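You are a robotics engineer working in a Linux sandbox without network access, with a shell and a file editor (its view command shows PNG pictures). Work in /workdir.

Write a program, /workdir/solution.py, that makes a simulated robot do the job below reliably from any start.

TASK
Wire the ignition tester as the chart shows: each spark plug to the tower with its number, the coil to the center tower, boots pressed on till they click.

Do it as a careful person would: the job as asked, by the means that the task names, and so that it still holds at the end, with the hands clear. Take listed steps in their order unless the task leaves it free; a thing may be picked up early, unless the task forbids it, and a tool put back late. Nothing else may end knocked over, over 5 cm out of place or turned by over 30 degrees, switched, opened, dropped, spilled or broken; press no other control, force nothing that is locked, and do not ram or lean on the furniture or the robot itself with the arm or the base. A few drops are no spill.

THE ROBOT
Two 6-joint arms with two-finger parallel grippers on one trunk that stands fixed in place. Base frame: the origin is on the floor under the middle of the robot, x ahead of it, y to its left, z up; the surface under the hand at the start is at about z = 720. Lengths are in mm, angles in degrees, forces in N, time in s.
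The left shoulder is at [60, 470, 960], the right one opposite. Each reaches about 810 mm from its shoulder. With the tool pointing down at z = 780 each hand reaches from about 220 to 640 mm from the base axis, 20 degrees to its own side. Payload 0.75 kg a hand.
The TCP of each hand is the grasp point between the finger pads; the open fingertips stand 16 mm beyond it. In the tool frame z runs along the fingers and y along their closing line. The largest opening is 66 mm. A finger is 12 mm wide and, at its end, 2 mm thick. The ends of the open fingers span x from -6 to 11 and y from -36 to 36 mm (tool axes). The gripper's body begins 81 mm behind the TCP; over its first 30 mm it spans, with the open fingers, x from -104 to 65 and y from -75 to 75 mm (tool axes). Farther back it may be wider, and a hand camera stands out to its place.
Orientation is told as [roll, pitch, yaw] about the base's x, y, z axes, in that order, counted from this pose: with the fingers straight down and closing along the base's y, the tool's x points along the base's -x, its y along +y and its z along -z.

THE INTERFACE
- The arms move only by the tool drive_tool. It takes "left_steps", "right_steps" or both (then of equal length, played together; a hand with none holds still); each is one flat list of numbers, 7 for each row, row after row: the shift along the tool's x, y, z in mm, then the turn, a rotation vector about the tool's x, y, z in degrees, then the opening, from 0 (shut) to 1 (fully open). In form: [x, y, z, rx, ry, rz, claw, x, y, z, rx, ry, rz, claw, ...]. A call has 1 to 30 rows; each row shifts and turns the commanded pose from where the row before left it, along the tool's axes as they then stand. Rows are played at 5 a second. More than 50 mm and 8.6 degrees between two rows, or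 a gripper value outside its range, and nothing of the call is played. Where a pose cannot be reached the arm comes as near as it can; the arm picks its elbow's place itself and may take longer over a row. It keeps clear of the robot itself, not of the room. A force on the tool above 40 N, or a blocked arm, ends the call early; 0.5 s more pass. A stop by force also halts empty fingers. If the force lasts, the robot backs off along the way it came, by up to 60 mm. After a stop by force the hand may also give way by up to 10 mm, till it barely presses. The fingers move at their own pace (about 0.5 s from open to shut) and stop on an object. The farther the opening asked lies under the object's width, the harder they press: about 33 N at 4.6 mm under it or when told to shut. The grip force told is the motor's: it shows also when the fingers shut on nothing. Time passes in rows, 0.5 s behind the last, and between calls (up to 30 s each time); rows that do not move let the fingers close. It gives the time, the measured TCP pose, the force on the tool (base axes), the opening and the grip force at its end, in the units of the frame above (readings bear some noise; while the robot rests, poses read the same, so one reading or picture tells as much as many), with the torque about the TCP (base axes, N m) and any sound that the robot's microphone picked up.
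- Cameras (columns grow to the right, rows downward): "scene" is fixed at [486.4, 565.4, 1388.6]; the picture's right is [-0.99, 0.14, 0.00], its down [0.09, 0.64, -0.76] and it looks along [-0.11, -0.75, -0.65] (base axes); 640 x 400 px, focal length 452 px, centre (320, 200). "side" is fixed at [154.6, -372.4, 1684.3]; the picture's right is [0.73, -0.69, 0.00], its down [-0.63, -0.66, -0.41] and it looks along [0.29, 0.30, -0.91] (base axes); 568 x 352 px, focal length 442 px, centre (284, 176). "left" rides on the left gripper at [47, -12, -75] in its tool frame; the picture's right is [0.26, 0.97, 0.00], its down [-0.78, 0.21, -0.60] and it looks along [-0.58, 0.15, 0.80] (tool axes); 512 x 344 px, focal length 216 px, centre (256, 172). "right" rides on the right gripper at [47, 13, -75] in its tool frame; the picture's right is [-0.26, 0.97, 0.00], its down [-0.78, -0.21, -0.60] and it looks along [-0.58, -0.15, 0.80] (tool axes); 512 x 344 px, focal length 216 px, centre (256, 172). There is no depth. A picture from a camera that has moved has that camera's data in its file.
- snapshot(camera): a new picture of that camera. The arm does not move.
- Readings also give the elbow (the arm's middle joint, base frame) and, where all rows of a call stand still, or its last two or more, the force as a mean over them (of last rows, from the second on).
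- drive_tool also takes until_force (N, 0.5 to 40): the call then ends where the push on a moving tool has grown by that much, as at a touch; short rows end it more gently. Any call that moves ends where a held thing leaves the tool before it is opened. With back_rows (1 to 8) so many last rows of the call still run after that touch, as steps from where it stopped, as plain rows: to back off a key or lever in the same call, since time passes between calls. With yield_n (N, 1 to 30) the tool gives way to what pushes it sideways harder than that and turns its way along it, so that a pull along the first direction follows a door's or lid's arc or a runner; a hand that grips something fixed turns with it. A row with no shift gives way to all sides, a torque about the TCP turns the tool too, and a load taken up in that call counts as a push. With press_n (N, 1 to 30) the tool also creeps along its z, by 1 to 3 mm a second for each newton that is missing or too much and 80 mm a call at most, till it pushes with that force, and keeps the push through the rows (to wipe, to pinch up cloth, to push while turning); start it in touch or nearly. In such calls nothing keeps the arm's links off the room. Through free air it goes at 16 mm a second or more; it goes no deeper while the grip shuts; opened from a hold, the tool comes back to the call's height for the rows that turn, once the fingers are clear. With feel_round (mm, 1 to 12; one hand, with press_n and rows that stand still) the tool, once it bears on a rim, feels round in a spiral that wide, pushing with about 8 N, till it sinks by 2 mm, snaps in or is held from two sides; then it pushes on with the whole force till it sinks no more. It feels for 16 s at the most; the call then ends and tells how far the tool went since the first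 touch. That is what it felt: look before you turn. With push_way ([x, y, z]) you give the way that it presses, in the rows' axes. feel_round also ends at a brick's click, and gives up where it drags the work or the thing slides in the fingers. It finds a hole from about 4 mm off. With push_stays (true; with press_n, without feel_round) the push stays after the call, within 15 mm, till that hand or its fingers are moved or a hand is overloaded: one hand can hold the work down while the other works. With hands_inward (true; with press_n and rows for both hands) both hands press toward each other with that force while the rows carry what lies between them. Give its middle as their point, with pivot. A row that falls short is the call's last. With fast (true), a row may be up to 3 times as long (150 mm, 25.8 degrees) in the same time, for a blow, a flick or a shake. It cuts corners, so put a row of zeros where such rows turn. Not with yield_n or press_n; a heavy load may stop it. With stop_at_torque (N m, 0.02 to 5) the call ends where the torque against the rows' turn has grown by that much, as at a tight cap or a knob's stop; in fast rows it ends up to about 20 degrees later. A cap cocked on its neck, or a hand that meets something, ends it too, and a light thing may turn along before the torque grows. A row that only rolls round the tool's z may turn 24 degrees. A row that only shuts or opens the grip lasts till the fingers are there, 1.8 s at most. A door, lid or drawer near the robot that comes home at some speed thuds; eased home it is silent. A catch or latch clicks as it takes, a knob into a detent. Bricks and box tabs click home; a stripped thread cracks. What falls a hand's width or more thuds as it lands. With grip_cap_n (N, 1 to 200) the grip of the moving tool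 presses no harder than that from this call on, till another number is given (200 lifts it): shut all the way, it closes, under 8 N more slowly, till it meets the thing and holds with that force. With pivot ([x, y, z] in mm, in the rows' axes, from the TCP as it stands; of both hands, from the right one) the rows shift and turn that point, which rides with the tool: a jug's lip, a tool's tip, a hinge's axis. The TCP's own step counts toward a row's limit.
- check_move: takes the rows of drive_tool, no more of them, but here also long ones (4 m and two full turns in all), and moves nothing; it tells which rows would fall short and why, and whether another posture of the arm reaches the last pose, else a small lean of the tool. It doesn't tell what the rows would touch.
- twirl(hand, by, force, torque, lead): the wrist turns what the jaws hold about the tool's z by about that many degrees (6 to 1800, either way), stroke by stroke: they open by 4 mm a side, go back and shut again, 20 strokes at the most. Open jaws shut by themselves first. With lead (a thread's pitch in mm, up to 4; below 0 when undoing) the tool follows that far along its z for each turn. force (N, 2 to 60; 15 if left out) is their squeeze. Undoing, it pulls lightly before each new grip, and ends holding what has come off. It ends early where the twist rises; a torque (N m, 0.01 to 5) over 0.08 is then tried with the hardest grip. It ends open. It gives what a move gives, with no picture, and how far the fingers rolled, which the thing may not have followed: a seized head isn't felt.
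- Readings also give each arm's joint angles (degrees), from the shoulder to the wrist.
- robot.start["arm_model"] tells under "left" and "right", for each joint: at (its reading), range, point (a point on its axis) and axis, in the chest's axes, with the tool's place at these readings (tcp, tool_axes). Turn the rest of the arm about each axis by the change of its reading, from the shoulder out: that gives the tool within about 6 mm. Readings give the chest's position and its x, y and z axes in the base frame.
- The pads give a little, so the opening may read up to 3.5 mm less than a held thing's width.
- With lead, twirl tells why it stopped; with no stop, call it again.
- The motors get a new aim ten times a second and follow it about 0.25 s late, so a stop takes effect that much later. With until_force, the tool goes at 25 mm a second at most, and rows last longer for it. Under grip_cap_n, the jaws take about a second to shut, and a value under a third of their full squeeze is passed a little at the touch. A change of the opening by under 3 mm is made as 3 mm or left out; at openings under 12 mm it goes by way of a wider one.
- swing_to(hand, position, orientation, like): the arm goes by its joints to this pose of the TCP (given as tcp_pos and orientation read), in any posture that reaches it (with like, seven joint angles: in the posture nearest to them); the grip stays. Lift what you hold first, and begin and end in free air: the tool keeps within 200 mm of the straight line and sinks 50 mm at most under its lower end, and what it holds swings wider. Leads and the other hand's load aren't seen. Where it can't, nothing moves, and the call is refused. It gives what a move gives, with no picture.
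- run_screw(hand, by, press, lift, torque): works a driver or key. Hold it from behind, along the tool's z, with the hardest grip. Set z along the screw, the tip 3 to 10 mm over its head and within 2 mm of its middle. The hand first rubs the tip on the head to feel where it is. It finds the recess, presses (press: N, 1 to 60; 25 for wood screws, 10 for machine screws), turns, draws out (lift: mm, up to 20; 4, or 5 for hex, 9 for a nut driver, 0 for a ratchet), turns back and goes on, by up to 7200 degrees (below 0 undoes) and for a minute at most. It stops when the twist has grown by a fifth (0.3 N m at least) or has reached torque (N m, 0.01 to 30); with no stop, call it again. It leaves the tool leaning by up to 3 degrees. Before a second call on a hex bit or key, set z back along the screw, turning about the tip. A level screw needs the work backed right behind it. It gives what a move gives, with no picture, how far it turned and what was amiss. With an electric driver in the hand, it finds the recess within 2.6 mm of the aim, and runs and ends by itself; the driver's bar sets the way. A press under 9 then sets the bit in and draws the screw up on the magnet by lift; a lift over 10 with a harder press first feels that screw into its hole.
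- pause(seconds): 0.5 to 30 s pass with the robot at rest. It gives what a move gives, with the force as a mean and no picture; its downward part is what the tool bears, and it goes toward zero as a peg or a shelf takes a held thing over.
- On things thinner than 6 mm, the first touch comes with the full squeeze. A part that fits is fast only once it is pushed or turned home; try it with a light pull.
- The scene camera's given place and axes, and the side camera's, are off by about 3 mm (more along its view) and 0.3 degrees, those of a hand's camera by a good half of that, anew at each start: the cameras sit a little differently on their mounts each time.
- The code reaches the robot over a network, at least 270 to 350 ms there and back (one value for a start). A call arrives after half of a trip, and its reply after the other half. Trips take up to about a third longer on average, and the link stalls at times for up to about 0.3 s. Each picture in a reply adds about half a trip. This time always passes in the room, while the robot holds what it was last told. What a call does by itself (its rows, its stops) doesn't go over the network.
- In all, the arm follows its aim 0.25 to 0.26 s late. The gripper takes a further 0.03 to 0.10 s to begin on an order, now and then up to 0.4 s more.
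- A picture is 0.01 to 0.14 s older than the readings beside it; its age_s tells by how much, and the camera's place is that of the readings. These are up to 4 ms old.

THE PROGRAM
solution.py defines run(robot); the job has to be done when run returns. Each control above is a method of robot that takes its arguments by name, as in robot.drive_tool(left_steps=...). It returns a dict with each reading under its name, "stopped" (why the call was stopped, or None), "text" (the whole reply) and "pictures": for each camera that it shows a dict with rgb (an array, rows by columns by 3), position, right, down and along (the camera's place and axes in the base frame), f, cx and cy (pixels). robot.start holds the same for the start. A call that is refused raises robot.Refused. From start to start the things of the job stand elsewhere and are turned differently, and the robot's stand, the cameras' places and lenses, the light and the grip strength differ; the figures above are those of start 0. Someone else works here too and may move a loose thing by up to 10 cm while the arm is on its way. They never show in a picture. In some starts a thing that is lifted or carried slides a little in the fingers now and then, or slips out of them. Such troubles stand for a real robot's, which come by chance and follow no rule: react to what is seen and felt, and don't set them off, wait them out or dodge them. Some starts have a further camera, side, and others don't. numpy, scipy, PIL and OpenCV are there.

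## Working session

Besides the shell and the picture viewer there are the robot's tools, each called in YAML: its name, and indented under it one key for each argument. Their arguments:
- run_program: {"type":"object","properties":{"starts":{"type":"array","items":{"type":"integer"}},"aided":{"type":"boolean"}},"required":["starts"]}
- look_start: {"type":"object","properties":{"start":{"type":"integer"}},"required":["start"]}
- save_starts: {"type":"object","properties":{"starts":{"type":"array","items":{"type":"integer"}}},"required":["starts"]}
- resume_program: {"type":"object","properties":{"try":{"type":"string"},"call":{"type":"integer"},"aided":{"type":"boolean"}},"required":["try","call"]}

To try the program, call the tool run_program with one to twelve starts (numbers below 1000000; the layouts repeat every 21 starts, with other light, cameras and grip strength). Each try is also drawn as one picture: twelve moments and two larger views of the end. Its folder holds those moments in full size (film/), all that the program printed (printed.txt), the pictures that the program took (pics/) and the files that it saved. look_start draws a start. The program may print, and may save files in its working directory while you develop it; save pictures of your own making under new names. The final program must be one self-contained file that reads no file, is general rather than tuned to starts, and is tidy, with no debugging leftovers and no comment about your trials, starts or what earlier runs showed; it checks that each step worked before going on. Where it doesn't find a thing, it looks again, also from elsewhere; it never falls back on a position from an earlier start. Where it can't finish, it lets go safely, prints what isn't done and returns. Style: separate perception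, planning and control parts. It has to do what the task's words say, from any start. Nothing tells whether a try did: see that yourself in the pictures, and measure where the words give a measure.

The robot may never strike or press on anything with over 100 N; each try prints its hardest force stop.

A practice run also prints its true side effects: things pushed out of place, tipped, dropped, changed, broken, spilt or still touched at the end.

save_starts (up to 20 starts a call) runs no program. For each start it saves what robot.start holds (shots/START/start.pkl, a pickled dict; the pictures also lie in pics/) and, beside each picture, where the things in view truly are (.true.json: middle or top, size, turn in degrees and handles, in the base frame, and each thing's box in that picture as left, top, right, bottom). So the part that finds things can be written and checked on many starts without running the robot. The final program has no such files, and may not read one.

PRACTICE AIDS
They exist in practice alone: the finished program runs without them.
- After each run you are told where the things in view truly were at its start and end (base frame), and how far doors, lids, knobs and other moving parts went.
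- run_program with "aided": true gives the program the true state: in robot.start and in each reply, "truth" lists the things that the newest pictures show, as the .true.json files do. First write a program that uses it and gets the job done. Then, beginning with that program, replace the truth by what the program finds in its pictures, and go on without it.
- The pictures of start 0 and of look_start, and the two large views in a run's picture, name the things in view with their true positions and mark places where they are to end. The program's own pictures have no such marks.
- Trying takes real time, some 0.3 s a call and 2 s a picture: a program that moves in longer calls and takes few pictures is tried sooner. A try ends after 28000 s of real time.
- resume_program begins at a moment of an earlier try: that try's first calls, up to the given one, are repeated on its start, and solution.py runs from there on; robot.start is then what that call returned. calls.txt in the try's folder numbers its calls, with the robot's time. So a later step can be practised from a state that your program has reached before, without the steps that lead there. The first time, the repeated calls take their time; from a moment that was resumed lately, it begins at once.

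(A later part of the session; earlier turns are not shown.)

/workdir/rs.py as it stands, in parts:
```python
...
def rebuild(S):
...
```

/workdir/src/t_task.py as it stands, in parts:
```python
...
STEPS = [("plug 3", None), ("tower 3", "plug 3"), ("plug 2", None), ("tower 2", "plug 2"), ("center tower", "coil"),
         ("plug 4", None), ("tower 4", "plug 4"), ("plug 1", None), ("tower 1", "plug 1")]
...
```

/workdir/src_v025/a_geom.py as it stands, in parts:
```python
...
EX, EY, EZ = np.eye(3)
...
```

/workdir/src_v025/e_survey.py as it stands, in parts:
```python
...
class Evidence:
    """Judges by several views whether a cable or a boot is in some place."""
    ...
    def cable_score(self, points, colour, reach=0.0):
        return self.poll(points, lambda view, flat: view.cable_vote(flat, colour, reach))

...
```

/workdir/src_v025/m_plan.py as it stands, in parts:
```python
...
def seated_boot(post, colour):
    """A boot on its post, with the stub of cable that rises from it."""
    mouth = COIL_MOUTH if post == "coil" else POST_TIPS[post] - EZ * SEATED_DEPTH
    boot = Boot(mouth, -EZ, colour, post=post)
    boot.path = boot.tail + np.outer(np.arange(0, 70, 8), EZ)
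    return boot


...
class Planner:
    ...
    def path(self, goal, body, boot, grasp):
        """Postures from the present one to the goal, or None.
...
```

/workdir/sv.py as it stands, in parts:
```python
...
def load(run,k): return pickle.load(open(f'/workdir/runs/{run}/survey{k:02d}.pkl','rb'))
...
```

View /workdir/v/m.png

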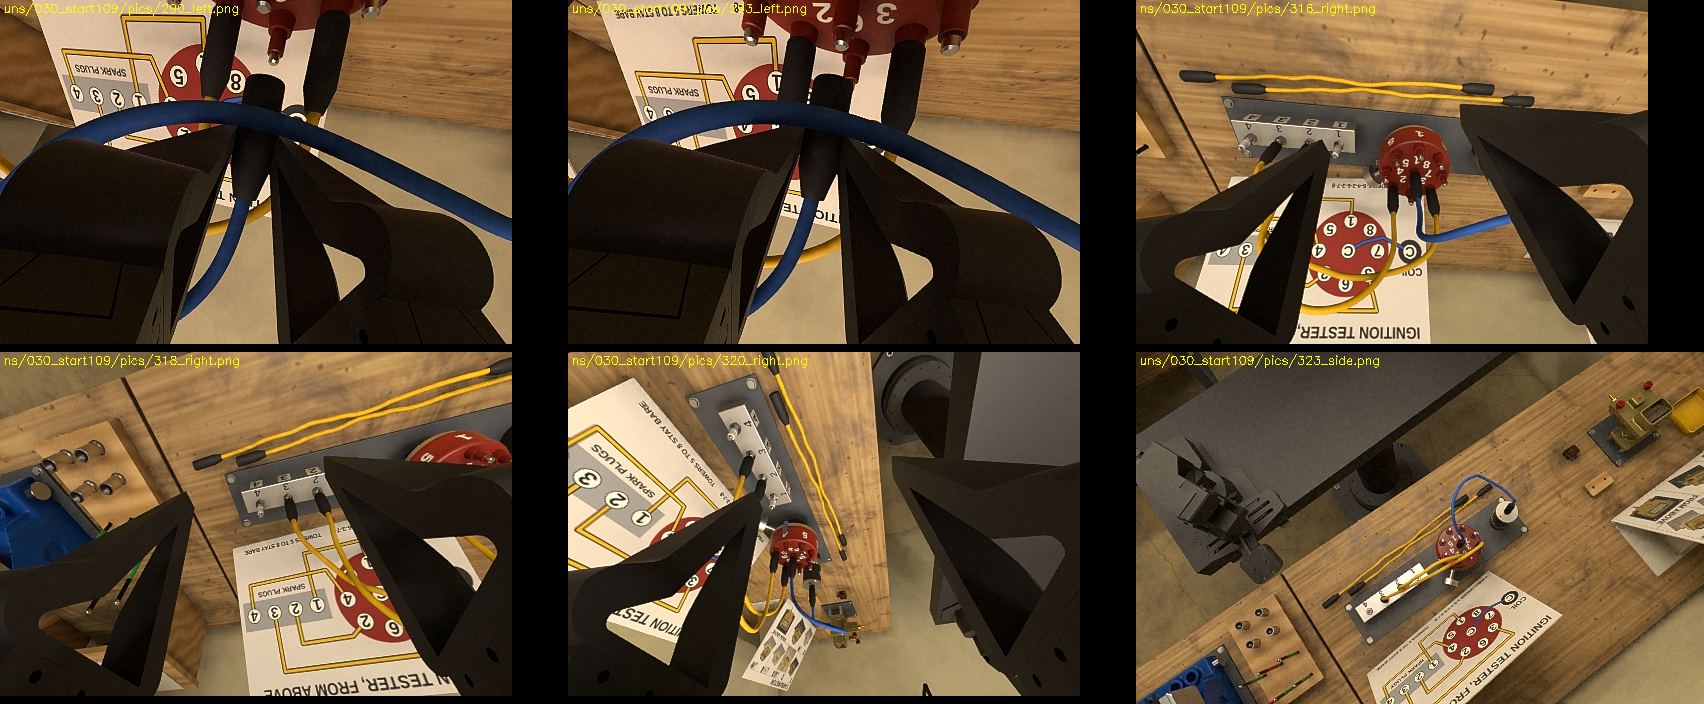

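```bash
cd /workdir && cat src/e_survey.py
```

```text
from c_models import *  # DEV
from d_vision import *  # DEV


def find_tester(picture):
    """The bench frame in the base frame and the quality of its fit; the red cap gives the places to try."""
    red = cv2.morphologyEx((picture.red > 0.6).astype(np.uint8), cv2.MORPH_CLOSE, np.ones((5, 5), np.uint8))
    _, _, boxes, _ = cv2.connectedComponentsWithStats(red)
    eye, parts, best = picture.told[:3, 3], tester_parts(), (None, 0.0)
    spread = np.array([12, 12, 5, 0.5, 0.5, 3.0])
    for left, top, width, height, area in boxes[1:]:
        ray = picture.rays([left + width / 2, top + height / 2], picture.told)
        distance = (TABLE_HEIGHT + 98 - eye[2]) / min(ray[2], -1e-3)
        place, size = eye + ray * distance, np.sqrt(area) * distance / picture.focal
        if 60 < size < 150 and 300 < place[0] < 750 and abs(place[1]) < 400:
            for yaw in (0, -8, 8, -16, 16, -24, 24):
                guess = pose(turn(EZ * yaw), [place[0], place[1], TABLE_HEIGHT])
                fit = Fit(picture, parts, lambda x: invert(nudged(guess, x * spread)) @ picture.told, 6)
                if fit.count > 80 and fit.quality > best[1]:
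                    best = nudged(guess, fit.x * spread), fit.quality
                if best[1] > 0.65:
                    return best
    return best


def place_fixed_camera(picture, base, landmarks, screens):
    """Correct a fixed camera's told pose by its view of the tester."""
    told, spread = base @ picture.told, np.array([4, 4, 4, 0.4, 0.4, 0.4])
    blinds = [part.placed(invert(told)) for part in screens]
    fit = Fit(picture, landmarks, lambda x: nudged(told, x * spread), 6, blinds)
    picture.camera, picture.placed = fit.camera, fit.quality > 0.42 and fit.count > 80
    return picture.placed


def fit_boot(picture, guess, spread, opening):
    """A boot's frame in the tool frame from a hand's picture, and the quality of the fit.

    The spread gives the doubt of the guess: along the boot, along the closing line, across both,
    and its turns about the last two.
    """
    way, middle = -guess[:3, 2], pose(position=EZ * BOOT_LENGTH / 2)
    axes = np.stack([way, unit(np.cross(np.cross(way, EY), way)), unit(np.cross(way, EY))], 1)

    def frame(x):
        step = x * spread
        return nudged(guess @ middle, np.r_[axes @ step[:3], axes[:, 1:] @ step[3:]]) @ invert(middle)

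    blinds = [part.placed(invert(picture.mount)) for part in finger_parts(opening)]
    fit = Fit(picture, boot_parts(), lambda x: invert(frame(x)) @ picture.mount, 5, blinds)
    return frame(fit.x), fit.quality if fit.count >= 20 else 0.0


def fit_held_boot(picture, guess, opening):
    """As fit_boot, for a boot that may have turned or slid between the fingers; then it must fit clearly better."""
    spread = np.array([4, 1, 3, 6, 1.5])
    frame, quality = fit_boot(picture, guess, spread, opening)
    pivot = pose(position=apply(guess, EZ * apply(invert(guess), 8 * EZ)[2]))
    bar = quality + 0.15
    for angle in (14, -14, 28, -28) if bar < 1 else ():
        found = fit_boot(picture, pivot @ pose(turn(EY * angle)) @ invert(pivot) @ guess, spread, opening)
        if found[1] > bar:
            (frame, quality), bar = found, found[1]
    if quality < 0.55:
        wider = fit_boot(picture, guess, 2.5 * spread, opening)
        frame, quality = wider if wider[1] > quality + 0.1 else (frame, quality)
    return frame, quality


class View:
    """A placed picture, reduced to how deep each pixel lies within the patches of each colour."""

    def __init__(self, picture, solids):
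        self.picture, self.camera = picture, picture.camera
        grid = np.stack(np.meshgrid(np.arange(0, picture.width, 2), np.arange(0, picture.height, 2)), -1) + 0.5
        pixels, size = grid.reshape(-1, 2), (picture.width, picture.height)
        index, depth = first_hits(solids, picture, self.camera, pixels)
        looks = np.array([part.look for part in solids] + ["none"])[index]
        spread = lambda values: cv2.resize(values.reshape(grid.shape[:2]).astype(np.float32), size,
                                           interpolation=cv2.INTER_NEAREST)
        eye, rays = self.camera[:3, 3], picture.rays(pixels, self.camera)
        ground = eye + rays * eye[2] / np.maximum(-rays[:, 2:], 1e-3)
        off_table = ground[:, 0] < TABLE_EDGE
        depth = np.minimum(np.where(looks == "plate", np.inf, depth), np.where(off_table, 1e4, norm(ground - eye) + 25))
        self.horizon = cv2.erode(spread(depth), np.ones((3, 3)))
        table = (looks == "none") & (np.abs(ground[:, 0] + 60) < 150) & (np.abs(ground[:, 1] + 50) < 350)
        masks = self._patches(picture, spread(table) > 0, spread(looks == "plate") > 0)
        shade = (norm(ground[:, :2]) < 64) | (norm(ground[:, :2] - COIL_MOUTH[:2]) < 40)
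        murk = np.isin(looks, ("coil", "dark", "screen")) | (looks == "plate") & shade
        broad = cv2.morphologyEx(masks["dark"].astype(np.uint8), cv2.MORPH_OPEN, np.ones((25, 25), np.uint8))
        masks["murk"] = spread(murk) + spread(off_table) * broad > 0
        masks["grey"] = (spread(looks == "plate") > 0) & ~masks["boot"]
        self.inside = {name: self._signed_distance(mask, name == "boot") for name, mask in masks.items()}

    @staticmethod
    def _patches(picture, table, plate):
        """The colours are judged against the table's wood, which cancels the camera's cast."""
        wooden = table & (picture.tones[..., 1] + picture.tones[..., 2] > 0.45)
        wood = np.median(picture.tones[wooden if wooden.sum() > 200 else ~plate], 0)
        light, red, green = np.moveaxis(picture.tones - wood, 2, 0)
        ridge = cv2.morphologyEx(green, cv2.MORPH_TOPHAT, np.ones((7, 7), np.uint8))
        yellow = ((green > 0.45) | (green > 0.2) & (ridge > 0.33)) & (red < 0.4) & (light > -1.5)
        blue = (red + green < -1.2) & (light > -1.9)
        dark = ((light < -0.3) & (red + green < -0.35) | (light < -1.1)) & (red < 0.4) & ~blue & ~yellow
        if plate.sum() > 50:
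            dimmer, warmer = np.median(light[plate]) - light, red + green - np.median((red + green)[plate])
            on_plate = (dimmer + np.clip(1.5 * warmer, -0.2, 0.2) > 0.2) & (dimmer > -0.05) & ~blue & ~yellow
            dark = np.where(plate, on_plate, dark)
        return {"yellow": yellow, "blue": blue, "dark": dark, "boot": yellow | blue | dark}

    @staticmethod
    def _signed_distance(mask, close):
        mask = mask.astype(np.uint8)
        if close:
            mask = cv2.morphologyEx(mask, cv2.MORPH_CLOSE, np.ones((3, 3), np.uint8))
        within, without = (cv2.distanceTransform(m, cv2.DIST_L2, 5) for m in (mask, 1 - mask))
        return np.clip(np.where(mask, within - 0.5, 0.5 - without), -60, 60).astype(np.float32)

    def sample(self, points, *names):
        """How well each point is seen, the mm per pixel there, and how many mm within each patch it appears."""
        local = (points - self.camera[:3, 3].astype(points.dtype)) @ self.camera[:3, :3].astype(points.dtype)
        scale = np.maximum(local[:, 2], 1) / self.picture.focal
        u, v = (local[:, k] / scale + self.picture.centre[k] for k in (0, 1))
        seen = (local[:, 2] > 30) & (u > 1) & (u < self.picture.width - 2) & (v > 1) & (v < self.picture.height - 2)
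        i, j = np.where(seen, v, 0), np.where(seen, u, 0)
        row, column = i.astype(np.int32), j.astype(np.int32)
        seen &= self.horizon[row, column] ** 2 > np.einsum("ij,ij->i", local, local)
        down, across, values = i - row, j - column, []
        for image in (self.inside[name] for name in names):
            upper = image[row, column] * (1 - across) + image[row, column + 1] * across
            lower = image[row + 1, column] * (1 - across) + image[row + 1, column + 1] * across
            values.append((upper * (1 - down) + lower * down) * scale)
        return (seen * np.clip(2.1 - 0.6 * scale, 0.35, 1), scale, *values)

    def cable_vote(self, points, colour, reach):
        """The weight of this view, and its vote: from 1 within reach of a cable's middle to -1.5 far from it."""
        weight, scale, inside, covered = self.sample(points, colour, "boot")
        off = np.maximum(CABLE_RADIUS - 0.7 * scale - inside - reach, 0) / (1.5 + 0.8 * scale)
        vote = 2.5 * np.exp(-0.5 * off ** 2) - 1.5
        return weight, weight * np.where(covered > 0, np.maximum(vote, -0.6), vote)

    def boot_vote(self, points, radius):
        """The same for a boot's axis. Darkness before a dark thing says little; a boot may be as grey as the plate."""
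        weight, scale, inside, dark, murk, grey = self.sample(points, "boot", "dark", "murk", "grey")
        murky = (murk > -1) & (dark > 0)
        weight = weight * np.where(murky, 0.15, np.where(grey > 0, 0.4, 1))
        off = np.maximum(radius - 0.9 * scale - inside, 0) / (2.5 + 0.8 * scale)
        vote = np.minimum(2.5 * np.exp(-0.5 * off ** 2) - 1.5, np.where(murky, 0.5, np.where(dark > 0, 1, -0.3)))
        return weight, weight * np.where((grey > -4) & (dark > -5), np.maximum(vote, 0), vote)


class Boot:
    """A boot: the middle of its mouth, the way that the mouth points, and its post if it is seated.

    A survey adds its cable's path, where that is plain to see and how well the views support it as a whole,
    the boot at the other end, and the margin by which this pairing is likelier than any other.
    """

    def __init__(self, mouth, way, colour, score=1.0, post=None):
        self.colour, self.score, self.post, self.held_from = colour, score, post, None
        self.path, self.plain, self.support = np.zeros((0, 3)), np.zeros(0, bool), 0.0
        self.mate, self.margin = None, 0.0
        self.place(mouth, way)

    def place(self, mouth, way):
        """Set the pose; a boot that is nearly flat on the table is taken to lie on it."""
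        middle = mouth - BOOT_LENGTH / 2 * way
        self.lying = middle[2] < BOOT_RADIUS + 3.5 and abs(way[2]) < 0.16 and middle[0] > TABLE_EDGE
        if self.lying:
            middle, way = np.r_[middle[:2], BOOT_RADIUS], unit(way * [1, 1, 0])
        self.middle, self.way = middle, way
        self.mouth, self.tail = middle + BOOT_LENGTH / 2 * way, middle - BOOT_LENGTH / 2 * way

    def join(self, mate, path, margin):
        self.mate, self.path, self.margin = mate, path, margin
        mate.mate, mate.path, mate.margin = self, path[::-1], margin

    def hang(self, frame):
        """Set the pose of a boot that is held in the air, and guess the arc of its cable."""
        self.place(frame[:3, 3], -frame[:3, 2])
        self.held_from = frame[:3, 1]
        self.path = self.arc_to(self.mate, len(self.path))
        self.mate.path = self.path[::-1]

    def arc_to(self, mate, count):
        """Points on the curve that a cable in the air takes to the other boot."""
        t = np.linspace(0, 1, count)[:, None]
        ends = [self.tail, self.tail - 150 * self.way, mate.tail - 150 * mate.way, mate.tail]
        return np.hstack([(1 - t) ** 3, 3 * t * (1 - t) ** 2, 3 * t ** 2 * (1 - t), t ** 3]) @ ends

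    @property
    def is_tethered(self):
        return bool(self.mate and self.mate.post)

    @property
    def gate(self):
        """Where the lead goes in between the tester's parts if its other end lies loose behind them, else None."""
        if self.middle[0] < -30 and self.path[-1][0] > 20 and not self.is_tethered:
            return self.path[np.argmax(self.path[:, 0] > -30)]
        return None

    def stands_on(self, post):
        off = self.mouth - POST_TIPS[post]
        return self.way[2] < -0.9 and norm(off[:2]) < 6 and -30 < off[2] < 0

    def axis(self, count=7):
        return np.linspace(self.mouth - 5 * self.way, self.tail + 8 * self.way, count)


def depth_in_table(points):
    """Positive under the table's top, leaving some doubt about where its edge is."""
    return np.minimum(-points[..., 2], points[..., 0] - TABLE_EDGE - 15)


def sphere_points(count):
    k = np.arange(count) + 0.5
    z, angle = 1 - 2 * k / count, k * np.pi * (3 - np.sqrt(5))
    return np.c_[np.sqrt(1 - z * z) * np.cos(angle), np.sqrt(1 - z * z) * np.sin(angle), z]


class Evidence:
    """Judges by several views whether a cable or a boot is in some place."""

    BODY = np.array([[5, 5.5], [13, 8], [21, 8.5], [29, 8.5], [37, 8.5], [44, 8]])

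    def __init__(self, views):
        self.views, self.quorum = views, min(2.5, 0.8 * len(views))

    def poll(self, points, vote):
        """The mean vote of the views that see each point; few views count for less."""
        flat = points.reshape(-1, 3)
        seen, votes = np.sum([vote(view, flat) for view in self.views], 0)
        return (votes / np.maximum(seen, self.quorum)).reshape(points.shape[:-1])

    def cable_score(self, points, colour, reach=0.0):
        return self.poll(points, lambda view, flat: view.cable_vote(flat, colour, reach))

    def boot_score(self, tails, ways, colour):
        """How well a dark body ahead of each tail and a cable behind it agree with the views."""
        body = tails[:, None] + self.BODY[:, :1] * ways[:, None]
        radii = np.tile(self.BODY[:, 1], len(tails))
        dark = self.poll(body, lambda view, flat: view.boot_vote(flat, radii)).mean(1)
        cable = self.cable_score(tails[:, None] - np.array([[4], [9], [15]]) * ways[:, None], colour, 0.7).mean(1)
        mouths = tails + BOOT_LENGTH * ways
        lowest = [mouths - np.outer(BOOT_RADIUS * norm(ways[:, :2]) - 1.5, EZ), tails - 4 * EZ]
        return 0.65 * dark + 0.35 * cable - 0.1 * np.maximum(depth_in_table(np.array(lowest)), 0).sum(0)

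    def settle(self, tail, way, colour, steps=(3, 2.2, 1.5, 1, 0.6)):
        """The best boot near this one, by random steps of these sizes."""
        random = np.random.default_rng(0)
        for size in steps:
            shifts, swings = size * np.concatenate([np.zeros((2, 1, 3)), random.normal(size=(2, 120, 3))], 1)
            tails = tail + shifts
            ways = unit(tail + 45 * way + swings - tails)
            merit = self.boot_score(tails, ways, colour)
            top = np.argsort(-merit)[:5]
            tail, way = tails[top].mean(0), unit(ways[top].mean(0))
        return Boot(tail + BOOT_LENGTH * way, way, colour, merit.max())

    def dangling(self, pinch, way, length, colour):
        """The boot at the end of a piece of cable that leaves the pinch about this way and is about so long."""
        random = np.random.default_rng(0)
        ways = unit(way + random.normal(0, 0.3, (6000, 3)))
        lengths = np.abs(random.normal(length, 10, (6000, 1)))
        tails = pinch + unit(way + 2 * ways) * lengths + random.normal(0, 3, ways.shape)
        likely = np.argsort(-self.boot_score(tails, ways, colour))[:6]
        return max((self.settle(tails[k], ways[k], colour) for k in likely), key=lambda boot: boot.score)


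class Survey(Evidence):
    """All cables and loose boots in space. Seated boots are among the views' solids."""

    LOW, HIGH, CELL = np.array([-378.0, -524, -128]), np.array([228.0, 472, 380]), 4.0
    STRIDE, LOOSE_END = 8.0, 12.0
    TURNS = np.array([[0, 0]] + [size * bearing(30 * k + angle)[:2] for k, size in enumerate((0.1, 0.22, 0.42, 0.65))
                                 for angle in range(0, 360, 60)])

    def __init__(self, views, seated):
        super().__init__(views)
        self.seated, self.boots = seated, []
        self.cables = self._carve()
        self._admit(self._find_boots(), 0.5)
        self._pair_all()
        lone = [boot for boot in seated + self.boots if boot.mate is None and boot.support > 0.6]
        if self._admit([self._end_of(boot) for boot in lone], 0.1):
            self._pair_all()
        for colour in self.cables:
            self._pair_rest(colour)
        for boot in self.boots:
            boot.plain = self.cable_score(boot.path, boot.colour) > 0.6

    def _carve(self):
        """For each colour the cells of a grid that look like cable from all sides."""
        axes = [np.arange(a, b, 3 * self.CELL, dtype=np.float32) for a, b in zip(self.LOW + self.CELL, self.HIGH)]
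        coarse = np.stack(np.meshgrid(*axes), -1).reshape(-1, 3)
        coarse = coarse[depth_in_table(coarse) < 0]
        around = np.stack(np.meshgrid(*[[-self.CELL, 0, self.CELL]] * 3), -1).reshape(-1, 3)
        cables = {}
        for colour in LEAD_COUNTS:
            cells = (coarse[self.cable_score(coarse, colour, 9.0) > 0.55][:, None] + around).reshape(-1, 3)
            cables[colour] = cells[self.cable_score(cells, colour, 1.5) > 0.65]
        return cables

    def _find_boots(self):
        """Places where a boot seems to sit on the end of a cable."""
        directions = sphere_points(160)
        for colour, cells in self.cables.items():
            tails, ways = np.repeat(cells, len(directions), 0), np.tile(directions, (len(cells), 1))
            middles = np.round((tails + 28 * ways) / self.CELL).astype(np.int64)
            keys, first, back = np.unique(middles @ [1 << 40, 1 << 20, 1], return_index=True, return_inverse=True)
            dark = self.poll(middles[first] * self.CELL, lambda view, flat: view.boot_vote(flat, 5.5))
            likely = (dark[back] > 0.35) & (depth_in_table(middles * self.CELL) < 0)
            tails, ways = tails[likely], ways[likely]
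            scores = self.boot_score(tails, ways, colour) if len(tails) else np.zeros(0)
            for _ in range(24):
                if not len(scores) or scores.max() < 0.15:
                    break
                tail, way = tails[scores.argmax()], ways[scores.argmax()]
                boot = self.settle(tail, way, colour)
                for tail, way in ((tail, way), (boot.tail, boot.way)):
                    scores[(norm(tails - tail) < 12) & (ways @ way > 0.85)] = -1
                yield boot

    def _end_of(self, boot):
        """A boot that cannot be made out by itself lies where the cable of this one ends."""
        return self.settle(boot.path[-1], unit(boot.path[-1] - boot.path[-5]), boot.colour, (1.5, 1, 0.6))

    def _admit(self, found, least_score):
        """Add the best of these boots that have room beside the tester and each other. True if there are any."""
        solids = tester_parts()[1:] + [rod(boot.mouth, boot.tail + 10 * EZ, BOOT_RADIUS + 4) for boot in self.seated]
        bare_posts, count = POST_TIPS.keys() - {boot.post for boot in self.seated}, len(self.boots)
        for boot in sorted((boot for boot in found if boot.score > least_score), key=lambda boot: -boot.score):
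            free = min(part.distance(boot.axis()).min() for part in solids) > 2 or any(map(boot.stands_on, bare_posts))
            if free and all(norm(boot.axis()[:, None] - other.axis()).min() > 10 for other in self.boots):
                self.boots.append(boot)
        return len(self.boots) > count

    def _pair_all(self):
        """Pair the boots, and drop the doubtful ones that find no mate."""
        for colour in self.cables:
            self._pair([boot for boot in self.seated + self.boots if boot.colour == colour])
        self.boots = [boot for boot in self.boots if boot.mate or boot.score > 0.8 and not self._is_double(boot)]

    def _pair_rest(self, colour):
        """The last two boots of a full set belong together. Else a hidden boot ends a half-seated lead."""
        boots = [boot for boot in self.seated + self.boots if boot.colour == colour]
        paired = [boot for boot in boots if boot.mate]
        lone = [boot for boot in boots if not boot.mate and (boot.post or boot.support > 0.7)]
        if len(lone) == 2 and len(paired) + 2 == 2 * LEAD_COUNTS[colour]:
            worse, better = sorted(lone, key=lambda boot: boot.support + (not boot.post))
            better.join(worse, better.path, min((boot.margin for boot in paired), default=self.LOOSE_END))
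            worse.support = better.support
        for boot in lone:
            if boot.post and not boot.mate and boot.support > 0.6:
                self.boots.append(self._end_of(boot))
                boot.join(self.boots[-1], boot.path, 0.0)

    def _is_double(self, boot):
        """Whether this is no more than a second, worse sighting of a boot that has its mate."""
        return not (boot.mate or boot.post) and any(b.mate and norm(b.tail - boot.tail) < 25 for b in self.boots)

    def _pair(self, boots):
        """Join the boots two by two so that the cables between them are the likeliest as a whole."""
        traces = [self._trace(boot, boots) for boot in boots]
        merits = np.array([[merit for merit, _ in trace] for trace in traces]).reshape(len(boots), len(boots))
        alone = np.diag(merits)
        trust = np.array([5.0 if boot.post else 22 * min(boot.score - 0.88, 0) for boot in boots])
        gains = np.maximum(merits, merits.T) - np.maximum(alone[:, None], alone) + trust[:, None] + trust
        wired = np.array([[CHART.get(a.post, "") == b.post for a in boots] for b in boots])
        wired |= wired.T
        gains = np.where(wired, 50, np.where(wired.any(0) | wired.any(0)[:, None], 0, gains))
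        paths = {(a, b): traces[a][b][1] if merits[a, b] >= merits[b, a] else traces[b][a][1][::-1]
                 for a, b in zip(*np.nonzero(np.triu(gains > 0, 1)))}

        @functools.lru_cache(maxsize=None)
        def shared(first, second):
            """Two leads cannot run through the same stretch of cable."""
            return 0.6 * max(0, np.sum(norm(paths[first][:, None] - paths[second]).min(1) < 5) - 3)

        def best(free, chosen=()):
            options = [(0.0, chosen)]
            for k, pair in enumerate(free):
                gain = gains[pair] - sum(shared(pair, other) for other in chosen)
                if gain > 0:
                    rest = [other for other in free[k + 1:] if not set(other) & set(pair)]
                    total, pairs = best(rest, (*chosen, pair))
                    options.append((total + gain, pairs))
            return max(options)

        total, pairs = best(list(paths))
        for k, boot in enumerate(boots):
            boot.path, boot.mate = traces[k][k][1], None
        for a, b in pairs:
            boots[a].join(boots[b], paths[a, b], 0.0)
        rivals = [pair for pair in paths if not any(self._is_double(boots[k]) for k in pair)]
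        for a, b in pairs:
            boots[a].margin = boots[b].margin = total - best([pair for pair in rivals if pair != (a, b)])[0]
        for boot in boots:
            boot.support = self.cable_score(boot.path, boot.colour).mean()

    def _trace(self, boot, ends):
        """A beam search over smooth paths of a cable's length: the best one from this boot to each end.

        The entry for the boot itself is the best path that ends nowhere.
        """
        paths, ways, scores = boot.tail[None, None], -boot.way[None], np.zeros(1)
        steps = int(CABLE_LENGTHS[boot.colour] / self.STRIDE)
        best = [(-np.inf, None)] * len(ends)
        for step in range(1, steps + 5):
            first = unit(np.cross(ways, np.where(np.abs(ways[:, 2:]) < 0.9, EZ, EX)))
            turned = unit(ways[:, None] + self.TURNS @ np.stack([first, np.cross(ways, first)], 1))
            points = paths[:, -1:] + self.STRIDE * turned
            gains = self.cable_score(points, boot.colour) - np.minimum(5 * norm(self.TURNS) ** 2, 1.4)
            totals = (scores[:, None] + gains - 0.3 * np.maximum(depth_in_table(points - 3 * EZ), 0)).ravel()
            points, turned = points.reshape(-1, 3), turned.reshape(-1, 3)
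            kept = self._varied(points, turned, totals)
            paths = np.concatenate([paths[kept // len(self.TURNS)], points[kept, None]], 1)
            ways, scores = turned[kept], totals[kept]
            for k, end in enumerate(ends if step >= steps - 4 else ()):
                merit = scores + 0.8 * (steps - step) - ((step - steps) / 2) ** 2
                if end is boot:
                    merit = merit - self.LOOSE_END
                else:
                    merit = merit - (norm(paths[:, -1] - end.tail) / 6) ** 2 - (angle_between(ways, end.way) / 25) ** 2
                if merit.max() > best[k][0]:
                    best[k] = merit.max(), paths[merit.argmax()]
        return best

    @staticmethod
    def _varied(points, ways, scores, width=200):
        """The best paths, with few of them in any one place so that rivals stay in the race."""
        order = np.argsort(-scores)
        cell = lambda values: np.floor(values).astype(np.int64) @ (1021 ** np.arange(values.shape[1]))
        order = order[np.sort(np.unique(cell(np.c_[points[order] / 3, ways[order] / 0.2]), return_index=True)[1])]
        places = cell(points[order] / 9)
        grouped = np.argsort(places, kind="stable")
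        rank = np.arange(len(order)) - np.searchsorted(places[grouped], places[grouped])
        return order[np.sort(grouped[rank < 14])][:width]
```

```bash
cd /workdir && cat src/n_strategy.py; cat reg.py; cat offl.py | head -40; cat build.py
```

```text
from m_plan import *  # DEV


class Strategy:
    """Chooses which boot goes on a post, and whether it gets there directly, from hand to hand, or by a halt."""

    def __init__(self, rig, post, anchor):
        self.rig, self.post, self.anchor = rig, post, anchor
        self.misses, self.halts = [], []

    def candidates(self):
        """The loose boots that may go on: the other end of the anchor's lead, or ends of unused leads."""
        loose = self.rig.loose
        if self.anchor is not None:
            return [boot for boot in loose if boot.mate is self.rig.seated[self.anchor]]
        yellow = [boot for boot in loose if boot.colour == "yellow" and (boot.mate is None or boot.mate in loose)]
        standing = [boot for boot in yellow if boot.stands_on(self.post)]
        half_done = sum(boot.colour == "yellow" for boot in self.rig.seated.values()) % 2
        return standing or [boot for boot in yellow if boot.mate or boot.score > 0.88 and not half_done]

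    def is_certain(self, boot):
        """Whether the boot surely belongs on the post, for one that has clicked stays on."""
        if self.anchor is None or boot.colour == "blue":
            return boot.score > 0.1
        return boot.margin > 3.5 and boot.mate.support > 0.7

    def reluctance(self, boot):
        """What speaks against this boot.

        A lead is best taken at its end near the plugs, from the top, and early if it crosses the coil's lead.
        """
        cost = 10 * (1 - max(boot.score, 0))
        if self.anchor is None:
            far_end = boot.path[-1]
            cost += 12 * (boot.middle[1] > far_end[1]) + (detours(boot, self.post)[0].cost if boot.mate else 8)
            cost += 0.02 * np.clip(-140 - far_end[0], -80, 80) * (self.post != "plug 4")
            for other in self.rig.loose:
                if other not in (boot, boot.mate):
                    apart = boot.path[:, None] - other.path
                    crossing = norm(apart[..., :2]) < 6
                    cost += np.clip(-0.4 * apart[..., 2][crossing].mean(), 0, 1.5) if crossing.any() else 0
                    cost -= 3.5 * (other.colour == "blue" and lies_across(boot, other))
        return cost

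    def missed(self, hand, grasp):
        """How often a grasp like this one has come to nothing."""
        return sum(norm(point - grasp.point) < 15 and (1 if other is hand else 0.5) for other, point in self.misses)

    def choose(self):
        boots = sorted(self.candidates(), key=self.reluctance)
        self.seatings = {hand: self.rig.planner(hand, wanted=boots[0] if self.anchor else None)
                         .beside(NO_SPHERES).seatings(self.post) for hand in self.rig.hands}
        note("  seatings", *[np.array(list(s.values())) for s in self.seatings.values()])  # DEV
        ready = [boot for boot in boots if self.is_certain(boot) and boot.gate is None]
        plans = [self.direct(boot, hand) for boot in ready for hand in self.rig.hands]
        fair = lambda limit: cheapest(plans) is not None and cheapest(plans).cost < limit + 6 * len(self.halts)
        if self.anchor is not None and self.is_certain(boots[0]) and not fair(12):
            plans += [self.by_both_hands(boots[0], hand) for hand in self.rig.hands]
        if not fair(18):
            plans += [self.by_a_halt(boot, hand) for boot in boots[:3] for hand in self.rig.hands]
        for p in plans: p and note("  option", p.kind, p.hand.side, p.boot.middle.round(), p.cost, "grasp", p.grasp.cost, p.grasp.lean, p.grasp.from_mouth, p.grasp.sign, p.grasp.opening, "rel", self.reluctance(p.boot))  # DEV
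        return cheapest(plans)

    def _plan(self, kind, cost, hand, boot, grasp, **details):
        cost += self.reluctance(boot) + 4 * self.missed(hand, grasp)
        return Choice(cost, kind=kind, hand=hand, boot=boot, grasp=grasp, **details)

    def direct(self, boot, hand):
        found = self.rig.planner(hand, wanted=boot).transfer(boot, self.seatings[hand])
        return found and self._plan("direct", found.cost, hand, boot, found.grasp)

    def by_both_hands(self, boot, giver):
        """One hand lifts the boot by its cable and holds it out to the other."""
        planner = self.rig.planner(giver, wanted=boot)
        plans = []
        for sign in (1, -1) if self.seatings[self.rig.other(giver)] else ():
            grasps = filter(None, (planner.handle(boot, steps, sign) for steps in (4, 5, 6)))
            grasp = min(grasps, key=lambda grasp: grasp.cost + 4 * self.missed(giver, grasp), default=None)
            meeting = grasp and self.meeting(giver, hold_of(grasp), boot, 12)
            plans += [meeting and self._plan("both hands", 3 + 0.6 * grasp.cost + meeting.cost, giver, boot, grasp)]
        return cheapest(plans)

    def meeting(self, giver, held, boot, tries=30):
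        """The giver's best posture for the other hand to take the boot."""
        taker, meetings = self.rig.other(giver), []
        planner = self.rig.planner(taker, carried=boot)
        for offer in self.rig.planner(giver, carried=boot).offers(held, boot.mate):
            arm = arm_spheres(giver.calibration, offer.posture, 2 * CABLE_RADIUS)
            found = planner.beside(arm).transfer(offer.shown, self.seatings[taker])
            if found:
                eye = apply(shifted(found.grasp.tool, -found.grasp.side * STANDOFF), taker.told_mount[:3, 3])
                cost = offer.cost + found.cost + 3 * dark_backdrop(eye, offer.shown, arm)
                cost += (9, 9, 1, 0)[len(planner.beside(arm).peeks(found.grasp))]
                meetings.append(Choice(cost, posture=offer.posture))
            tries -= 1 if found else 0.3
            if tries <= 0:
                break
        return cheapest(meetings)

    def by_a_halt(self, boot, hand):
        """The hand lays the boot down where one of the arms can take it and seat it, or pulls a threaded lead out."""
        planner, others = self.rig.planner(hand, wanted=boot), [b for b in self.rig.loose if b is not boot]
        places = [0] * bool(boot.score > 0.4) + [steps for steps in (3, 6, 10, 15, 21, 27, 32, 37) if boot.plain[steps]]
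        grasps = [planner.handle(boot, steps, sign) for steps in places for sign in (1, -1)]
        takers = {taker: self.rig.planner(taker, carried=boot) for taker in self.rig.hands}
        plans = []
        for grasp in sorted(filter(None, grasps), key=lambda grasp: grasp.cost + 4 * self.missed(hand, grasp))[:3]:
            for landing in takers[hand].landings(grasp, boot, others)[:5]:
                onward = cheapest(takers[taker].transfer(landing.landed, self.seatings[taker]) for taker in takers)
                cost = 4 + grasp.cost + landing.cost + (onward.cost if onward else 25) * (boot.gate is None)
                plans.append(self._plan("halt", cost, hand, boot, grasp, landing=landing))
        return cheapest(plans)


def lies_across(boot, other):
    """Whether the one boot's lead touches the other boot or the near part of its cable."""
    lead = np.vstack([boot.path] + [end.axis() for end in (boot, boot.mate) if end])
    return norm(lead[:, None] - np.vstack([other.axis(), other.path[:16]])).min() < 16


def dark_backdrop(eye, boot, spheres):
    """The share of a boot that is seen from the eye against or next to an arm or the robot's trunk."""
    rays = unit(boot.axis() - eye)
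    reach = (spheres[:, :3] - eye) @ rays.T
    beside = (norm(eye + reach[..., None] * rays - spheres[:, None, :3]) - spheres[:, 3:]) / np.maximum(reach, 1)
    return np.mean(np.maximum(np.clip(1 - beside.min(0) / 0.2, 0, 1), rays[:, 0] < -0.4))
# reg.py runs... : rerun saved surveys, report differences
import sys,glob,time
from rs import *
for run in sys.argv[1:]:
    for f in sorted(glob.glob(f'runs/{run}/survey*.pkl')):
        k=int(f[-6:-4]);S=load(run,k);V,seated=rebuild(S);t=time.time();sv=Survey(V,seated)
        old=[b for b in S['boots'] if not b.post]
        new=[b for b in sv.boots if all(norm(b.middle-o.middle)>8 for o in old)];gone=[o for o in old if all(norm(b.middle-o.middle)>8 for b in sv.boots)]
        if new or gone: print(run,k,'new',[(b.middle.round().tolist(),round(float(b.score),2),bool(b.mate)) for b in new],'gone',[(b.middle.round().tolist(),round(float(b.score),2),bool(b.mate)) for b in gone],flush=True)
# offl.py run k post anchor : strategy on a saved survey
import os;os.environ['V']='1'
import sys,time
from rs import *
class FH:
    WIDEST=66.;width=66.;held=None
    def __init__(s,side,c,q): s.side,s.calibration,s.joints,s.told_mount=side,c,q,c.told_mount
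    tool=property(lambda s:s.calibration.tool(s.joints))
    spheres=Hand.spheres
def rig_of(run,k,drop=()):
    S=load(run,k);V,seated=rebuild(S);sv=Survey(V,seated)
    r=object.__new__(Rig);r.seated={b.post:b for b in seated if b.post not in drop};r.loose=sv.boots
    r.hands=[FH(n,c,q) for n,c,q in zip(('right','left'),S['cal'],S['joints'])];return r
if __name__=='__main__':
    for a in sys.argv[1:]:
        run,k,post,anchor=a.split(':');print('==',a)
        r=rig_of(run,int(k),['tower 1','plug 1','tower 4','plug 4'] if anchor=='coil' else [])
        st=Strategy(r,post,anchor or None);t=time.time();p=st.choose();print(p and (p.kind,p.hand.side,round(p.cost,1),p.grasp.point,hasattr(p,'landing') and (p.landing.landed.middle,p.landing.tool[:3,3],p.landing.cost)),'%.1fs'%(time.time()-t))
import glob,re,sys
final='final' in sys.argv
out=[]
for n in 'a_geom b_shapes c_models k_arm d_vision l_calib e_survey m_plan n_strategy p_control q_press r_handle t_task'.split():
    ls=[l for l in open(f'/workdir/src/{n}.py').read().split('\n') if not (l.endswith('# DEV') and (final or re.match(r'from [a-z]_\w+ import \*',l)))]
    out.append('\n'.join(ls).strip('\n'))
open('/workdir/solution.py','w').write('\n\n\n'.join(out)+'\n')
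```

```bash
cd /workdir && cat rs.py | head -30; cat > t36.py <<'E'
import sys,glob
from rs import *
from multiprocessing import Pool
def f(path):
    run=path.split('/')[1];k=int(path[-6:-4]);S=load(run,k);V,seated=rebuild(S);ev=Evidence(V);on={b.post for b in seated};out=[]
    for post in ['coil']+[p for p,_ in STEPS]:
        col='blue' if post in('coil','center tower') else 'yellow'
        b=seated_boot(post,col)
        pts=b.tail+np.outer([6,10,14],EZ)
        out.append((run,k,post,post in on,float(ev.cable_score(pts,col,1.0).mean()),float(ev.cable_score(pts,col,3.0).mean()),float(ev.cable_score(pts,col,6.0).mean())))
    return out
if __name__=='__main__':
    fs=sorted(glob.glob('runs/030_*/survey*.pkl')+glob.glob('runs/024_*/survey*.pkl'))
    with Pool(4) as p: R=sum(p.map(f,fs),[])
    import pickle;pickle.dump(R,open('stub.pkl','wb'))
    for c in (4,5,6):
        on=sorted((r for r in R if r[3]),key=lambda r:r[c]);off=sorted((r for r in R if not r[3]),key=lambda r:-r[c])
        print(c,len(on),len(off));print(' on ',[(r[0][-3:],r[1],r[2],round(r[c],2)) for r in on[:8]]);print(' off',[(r[0][-3:],r[1],r[2],round(r[c],2)) for r in off[:8]])
E
export OMP_NUM_THREADS=1 OPENBLAS_NUM_THREADS=1; nproc; time python t36.py
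```

```text
# rs.py [run:k,k ...] : redo saved surveys with the present code
import sys,pickle,glob,time
from solution import *
import solution as S_
from sv import load,draw,scene,mont
np.set_printoptions(precision=1,suppress=True,linewidth=200)
def rebuild(S):
    seated=[b for b in S['boots'] if b.post]
    seated=[seated_boot(b.post,b.colour) for b in seated]
    marks=tester_parts()+[p for b in seated if b.post!='coil' for p in boot_parts(boot_frame(b.mouth,b.way))]
    V=[]
    for v in S['views']:
        c=v['camera'];p=Picture(dict(rgb=v['rgb'],f=v['f'],cx=v['c'][0]+.5,cy=v['c'][1]+.5,right=c[:3,0],down=c[:3,1],along=c[:3,2],position=c[:3,3]))
        p.camera=p.told;w=View(p,marks);w.horizon=np.minimum(w.horizon,v["horizon"].astype(np.float32));V.append(w)
    return V,seated
def show(A):
    return ' | '.join('%d%s %s %s%.2f>%s m%.0f s%.2f'%(k,b.colour[0],b.post or b.middle.round().astype(int).tolist(),'',b.score,A.index(b.mate) if b.mate else '-',b.margin,b.support) for k,b in enumerate(A) if not(b.post and b.mate and b.mate.post))
if __name__=='__main__':
    jobs=[]
    for a in sys.argv[1:]:
        run,_,ks=a.partition(':')
        jobs+=[(run,int(k)) for k in ks.split(',')] if ks else [(run,k+1) for k in range(len(glob.glob(f'runs/{run}/survey*.pkl')))]
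    for run,k in jobs:
        S=load(run,k);V,seated=rebuild(S);t=time.time();sv=Survey(V,seated);A=seated+sv.boots
        want=10-len(seated);good=[b for b in sv.boots if b.mate];odd=[b for b in sv.boots if not b.mate]
        open_=[b for b in seated if b.post!='coil' and (b.mate is None or not b.mate.post)]
        print(run[4:],k,'%.1fs'%(time.time()-t),'paired %d/%d'%(len(good),want),'min score %.2f'%min([b.score for b in good] or [0]),'min margin %.0f'%min([b.margin for b in good] or [0]),
          'anchor',[(b.post,b.mate and b.mate.middle.round().tolist(),round(float(b.margin)),round(float(b.support),2)) for b in open_],'blue %.0f'%seated[0].margin,'odd',[(b.middle.round().tolist(),round(float(b.score),2)) for b in odd if b.score>.7],flush=True)
1
4 1256 1184
 on  [('114', 9, 'center tower', -0.28), ('116', 9, 'center tower', -0.02), ('110', 9, 'center tower', 0.03), ('125', 9, 'center tower', 0.07), ('126', 10, 'center tower', 0.08), ('120', 9, 'center tower', 0.09), ('112', 12, 'center tower', 0.14), ('115', 10, 'center tower', 0.15)]
 off [('110', 4, 'tower 1', 0.63), ('127', 4, 'tower 1', 0.48), ('119', 4, 'tower 1', 0.44), ('116', 4, 'tower 1', 0.22), ('112', 5, 'tower 1', 0.2), ('108', 4, 'plug 1', 0.19), ('108', 4, 'tower 1', 0.18), ('118', 4, 'tower 1', 0.16)]
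5 1256 1184
 on  [('114', 9, 'center tower', -0.07), ('116', 9, 'center tower', 0.17), ('120', 9, 'center tower', 0.24), ('125', 9, 'center tower', 0.29), ('108', 7, 'tower 3', 0.32), ('115', 10, 'center tower', 0.32), ('112', 12, 'center tower', 0.32), ('110', 9, 'center tower', 0.36)]
 off [('110', 4, 'tower 1', 0.86), ('127', 4, 'tower 1', 0.8), ('119', 4, 'tower 1', 0.74), ('116', 4, 'tower 1', 0.72), ('111', 4, 'tower 4', 0.64), ('108', 4, 'tower 1', 0.56), ('118', 4, 'tower 1', 0.54), ('112', 5, 'tower 1', 0.54)]
6 1256 1184
 on  [('114', 9, 'center tower', 0.27), ('108', 7, 'tower 3', 0.41), ('108', 10, 'tower 3', 0.43), ('108', 10, 'tower 2', 0.44), ('108', 9, 'tower 3', 0.44), ('108', 6, 'tower 2', 0.46), ('121', 1, 'coil', 0.48), ('109', 6, 'coil', 0.49)]
 off [('110', 4, 'tower 1', 0.99), ('127', 4, 'tower 1', 0.98), ('119', 4, 'tower 1', 0.98), ('111', 4, 'tower 4', 0.96), ('116', 4, 'tower 1', 0.95), ('105', 4, 'tower 1', 0.92), ('108', 4, 'tower 1', 0.88), ('118', 4, 'tower 1', 0.88)]
real	0m48.927s
user	1m30.127s
sys	0m4.459s
```

```bash
cd /workdir && python - <<'E'
import pickle,numpy as np
R=pickle.load(open('stub.pkl','rb'))
for c in (4,5,6):
    off=np.array([r[c] for r in R if not r[3]]);on=np.array([r[c] for r in R if r[3]])
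    print(c,'on pct',np.percentile(on,[0,0.5,2,10,50]).round(2),'off below',[(t,round((off<t).mean(),2)) for t in (-0.8,-0.6,-0.5,-0.4,-0.2,0)])
E
cat src/c_models.py | head -30; sed -n 1,25p src/a_geom.py; grep -n "SETBACK\|passed its\|LOOK AGAIN\|REFUSED" runs/030_*/log.txt | cut -c1-150
```

```text
4 on pct [-0.28  0.14  0.36  0.61  0.99] off below [(-0.8, np.float64(0.93)), (-0.6, np.float64(0.96)), (-0.5, np.float64(0.97)), (-0.4, np.float64(0.98)), (-0.2, np.float64(0.98)), (0, np.float64(0.99))]
5 on pct [-0.07  0.33  0.49  0.7   1.  ] off below [(-0.8, np.float64(0.89)), (-0.6, np.float64(0.94)), (-0.5, np.float64(0.96)), (-0.4, np.float64(0.97)), (-0.2, np.float64(0.98)), (0, np.float64(0.98))]
6 on pct [0.27 0.48 0.61 0.79 1.  ] off below [(-0.8, np.float64(0.81)), (-0.6, np.float64(0.89)), (-0.5, np.float64(0.93)), (-0.4, np.float64(0.94)), (-0.2, np.float64(0.96)), (0, np.float64(0.97))]
from b_shapes import *  # DEV

FIRING_ORDER = "15426378"
TOWER_TIP, PLUG_TIP = 136.0, 83.0
POST_TIPS = {"tower " + name: np.r_[-44 * bearing(45 * k)[:2], TOWER_TIP] for k, name in enumerate(FIRING_ORDER)}
POST_TIPS["center tower"] = np.array([0.0, 0.0, TOWER_TIP])
POST_TIPS.update({f"plug {k + 1}": np.array([0.0, -129.5 - 50 * k, PLUG_TIP]) for k in range(4)})
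CHART = {"coil": "center tower", **{f"plug {k}": f"tower {k}" for k in "1234"}}
COIL_MOUTH = np.array([0.0, 150.0, 119.0])
PLATE_TOP, TABLE_EDGE, TABLE_HEIGHT = 6.0, -230.0, 720.0

BOOT_LENGTH, BOOT_RADIUS, CABLE_RADIUS = 52.0, 9.0, 4.0
LEAD_COUNTS, CABLE_LENGTHS = {"yellow": 4, "blue": 1}, {"yellow": 400.0, "blue": 392.0}
BOOT_PROFILE = [(0.5, 8.87), (37, 8.87), (BOOT_LENGTH, 5.0)]

WIDEST = 66.0


def boot_frame(mouth, way):
    """The frame of a boot: its origin is the middle of its mouth, and its z runs back toward the cable."""
    z = -unit(way)
    x = unit(np.cross(EX if abs(z[0]) < 0.9 else EY, z))
    return pose(np.stack([x, np.cross(z, x), z], 1), mouth)


def boot_parts(frame=np.eye(4), look="dark"):
    return [part.placed(frame) for part in lathe((0, 0), BOOT_PROFILE, look)]


def tester_parts():
"""Wires an ignition tester: each spark plug to the tower with its number, and the coil to the center tower.

For every boot the robot surveys the bench from several sides, traces the leads in space, takes the right boot
(directly, from its other hand, or after laying it within reach), measures how it sits in the fingers and presses
it onto its post until it clicks. Each view of the tester also corrects where the hands truly are.

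The parts of this file: geometry, models, perception, planning, control, and the job itself.
"""
import contextlib
import copy
import functools

import cv2
import numpy as np
from scipy.spatial.transform import Rotation
import sys; sys.path.insert(0, '/workdir'); from devlog import note, keep  # DEV

# ----------------------------------------------------------------------------
# Geometry. Poses are 4 x 4 matrices, lengths are in mm, angles in degrees.
# ----------------------------------------------------------------------------

EX, EY, EZ = np.eye(3)
TOOL_DOWN = np.diag([-1.0, 1.0, -1.0])


runs/030_start109/log.txt:328:512    ! ['stopped in row 11 (left hand): the force on the tool passed its limit at 52 N (the readings are from after th
runs/030_start109/log.txt:330:513    ! ['stopped in row 3 (left hand): the force on the tool passed its limit at 45 N (the readings are from after the
runs/030_start109/log.txt:332:515    ! ['stopped in row 4 (left hand): the force on the tool passed its limit at 40 N (the readings are from after the
runs/030_start112/log.txt:168:232 SETBACK plug 2 the lead slipped out of the fingers
runs/030_start112/log.txt:328:467 SETBACK center tower the way is blocked
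runs/030_start115/log.txt:459:696 SETBACK plug 1 the fingers closed to 20 mm
runs/030_start117/log.txt:529:884 SETBACK tower 1 the boot is not where it was
runs/030_start122/log.txt:168:241 SETBACK plug 2 the boot slipped out of the fingers
runs/030_start123/log.txt:167:233    ! ['stopped in row 1 (right hand): the force on the tool passed its limit at 40 N (the readings are from after th
runs/030_start148/log.txt:502:784 SETBACK plug 1 the boot is not where it was
```

```bash
cd /workdir && sed -n '308,335p' runs/030_start112/log.txt | cut -c1-170; echo; sed -n '155,175p' runs/030_start123/log.txt | cut -c1-170
```

```text
442   boot 5  y [ -73. -257.    9.] [  0.9 -10.   -0. ] 0.97 mate 7 11.23 0.97
442   boot 6  b [-115.  249.    9.] [-10.    0.9   0. ] 0.97 mate 0 16.27 0.69
442   boot 7  y [-69. 190.   9.] [ 1.8  9.8 -0. ] 0.97 mate 5 11.23 0.97
442   boot 8  y [-188.  118.    9.] [ 0.4 10.  -0. ] 0.95 mate 9 11.24 0.97
442   boot 9  y [-194. -330.    9.] [  0.1 -10.   -0. ] 0.94 mate 8 11.24 0.97
442   seatings [2.1 3.5 5.7 9.5] [1.4 2.7 5.1 9.3]
442   option direct left [-115.  249.    9.] 4.48 grasp 1.46 54 32.0 1 32.0 rel 0.29
442 plan center tower left [-115.  249.    9.] direct 4.48  [-109.3  248.4    9. ]
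449 path 0 0.1 True [21, -19, 110, 1, 89, 21] [23, 49, 80, 21, 85, 27]
452 look left False 0.0 0 0.0
452 closer 0.96 [-2.  -1.6  2.4] 1.23 1.0
454   down [ -0.2   0.6 -18.5  -0.1   0.2  -0.1] [ 3.1 -0.7  3.7]
455   down [ 1.4 -0.4 -7.1 -0.2 -0.1  0. ] [-9.9  5.   6.4]
456   down [ 0.   0.3 -1.5  0.1 -0.1  0.4] [-12.7   7.4   9.3]
458   down [-0.4  0.9 -1.5  0.2 -0.3 -0.6] [ 7.3 -1.8  9.5]
459 width 16.3
461 path 6 0.0 True [23, 48, 81, 22, 84, 28] [33, 35, 98, 7, 67, 41] [61, 24, 96, -61, 43, 91] [53, 40, 74, -59, 36, 79]
467 seating -20 2.4 [ 53.4  40.1  73.9 -59.   36.3  79.8]
467 look left True 0.59 144 1.83
467 hold [26.4 -1.3 17.3] 77.49 0.89
467 SETBACK center tower the way is blocked
467 path 34 0.6 True [53, 40, 74, -59, 36, 80] [62, 34, 74, -61, 69, 53] [42, 25, 100, 4, 64, 46] [23, 46, 81, 22, 86, 28]
483 path 0 0.0 True [21, 47, 71, 21, 97, 30] [21, -19, 110, 0, 89, 21]
486 path 0 0.0 True [21, -18, 109, 1, 90, 20] [59, 27, 57, -1, 93, 34]
489 look right True 0.63 380 0.22
489 path 0 0.0 True [59, 27, 58, -1, 93, 34] [39, -3, 92, -1, 88, 35]
492 look right True 0.76 284 0.05
492 path 0 0.0 True [39, -2, 91, -1, 89, 34] [19, -6, 90, 9, 90, -75]

213   option direct right [-141. -264.    9.] 3.84 grasp 0.23 60 32.0 1 32.0 rel 2.46
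213   option direct right [-101.  184.    9.] 21.69 grasp 3.01 60 32.0 1 32.0 rel 17.53
213   option direct right [-141.  187.    9.] 19.42 grasp 0.37 60 32.0 1 32.0 rel 17.9
213   option direct right [-123.   97.    9.] 29.95 grasp 6.12 66 32.0 1 26.0 rel 22.7
213 plan plug 2 right [-102. -352.    9.] direct 3.49  [-102.1 -346.5    9. ]
222 path 0 0.0 True [21, -19, 109, 0, 89, 21] [22, 28, 120, -39, 48, -37]
226 look right False 0.7 21 0.0
226 closer 0.99 [0.3 2.3 1.2] 0.73 1.0
228   down [ -0.4   0.3 -18.   -0.1   0.1  -0.4] [-4.1 -2.   6.2]
229   down [-0.   0.  -7.3  0.2 -0.  -0. ] [-7.3 -2.9  6.2]
231   down [ 0.1 -0.4 -1.8  0.   0.  -0.1] [-7.1 -2.6  9.9]
232   down [-0.3 -0.2 -1.5  0.1  0.  -0.3] [-10.3  -3.4  16.3]
233    ! ['stopped in row 1 (right hand): the force on the tool passed its limit at 40 N (the readings are from after the stop); the commanded pose is now the measured on
233 width 16.2
235 detour [   0.  -179.5   83. ] 1.49 0
235 path 5 0.2 True [22, 27, 120, -37, 50, -39] [29, 4, 130, -9, 12, -11] [28, 19, 132, 21, -35, -13]
241 seating 20 1.18 [ 27.7  18.7 131.5  19.2 -34.4 -12.6]
241 look right True 0.57 93 4.99
241 hold [23.3 -1.5 23.6] 59.41 0.95
243   al [-2.  -0.3 20.1] [ 0.1 -0.1  0.5] [-5.8 -6.6  4.7]
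244   al [-2.   1.4 13.6] [-0.1 -0.2 -0.1] [-6.7 -3.6  5.8]
```

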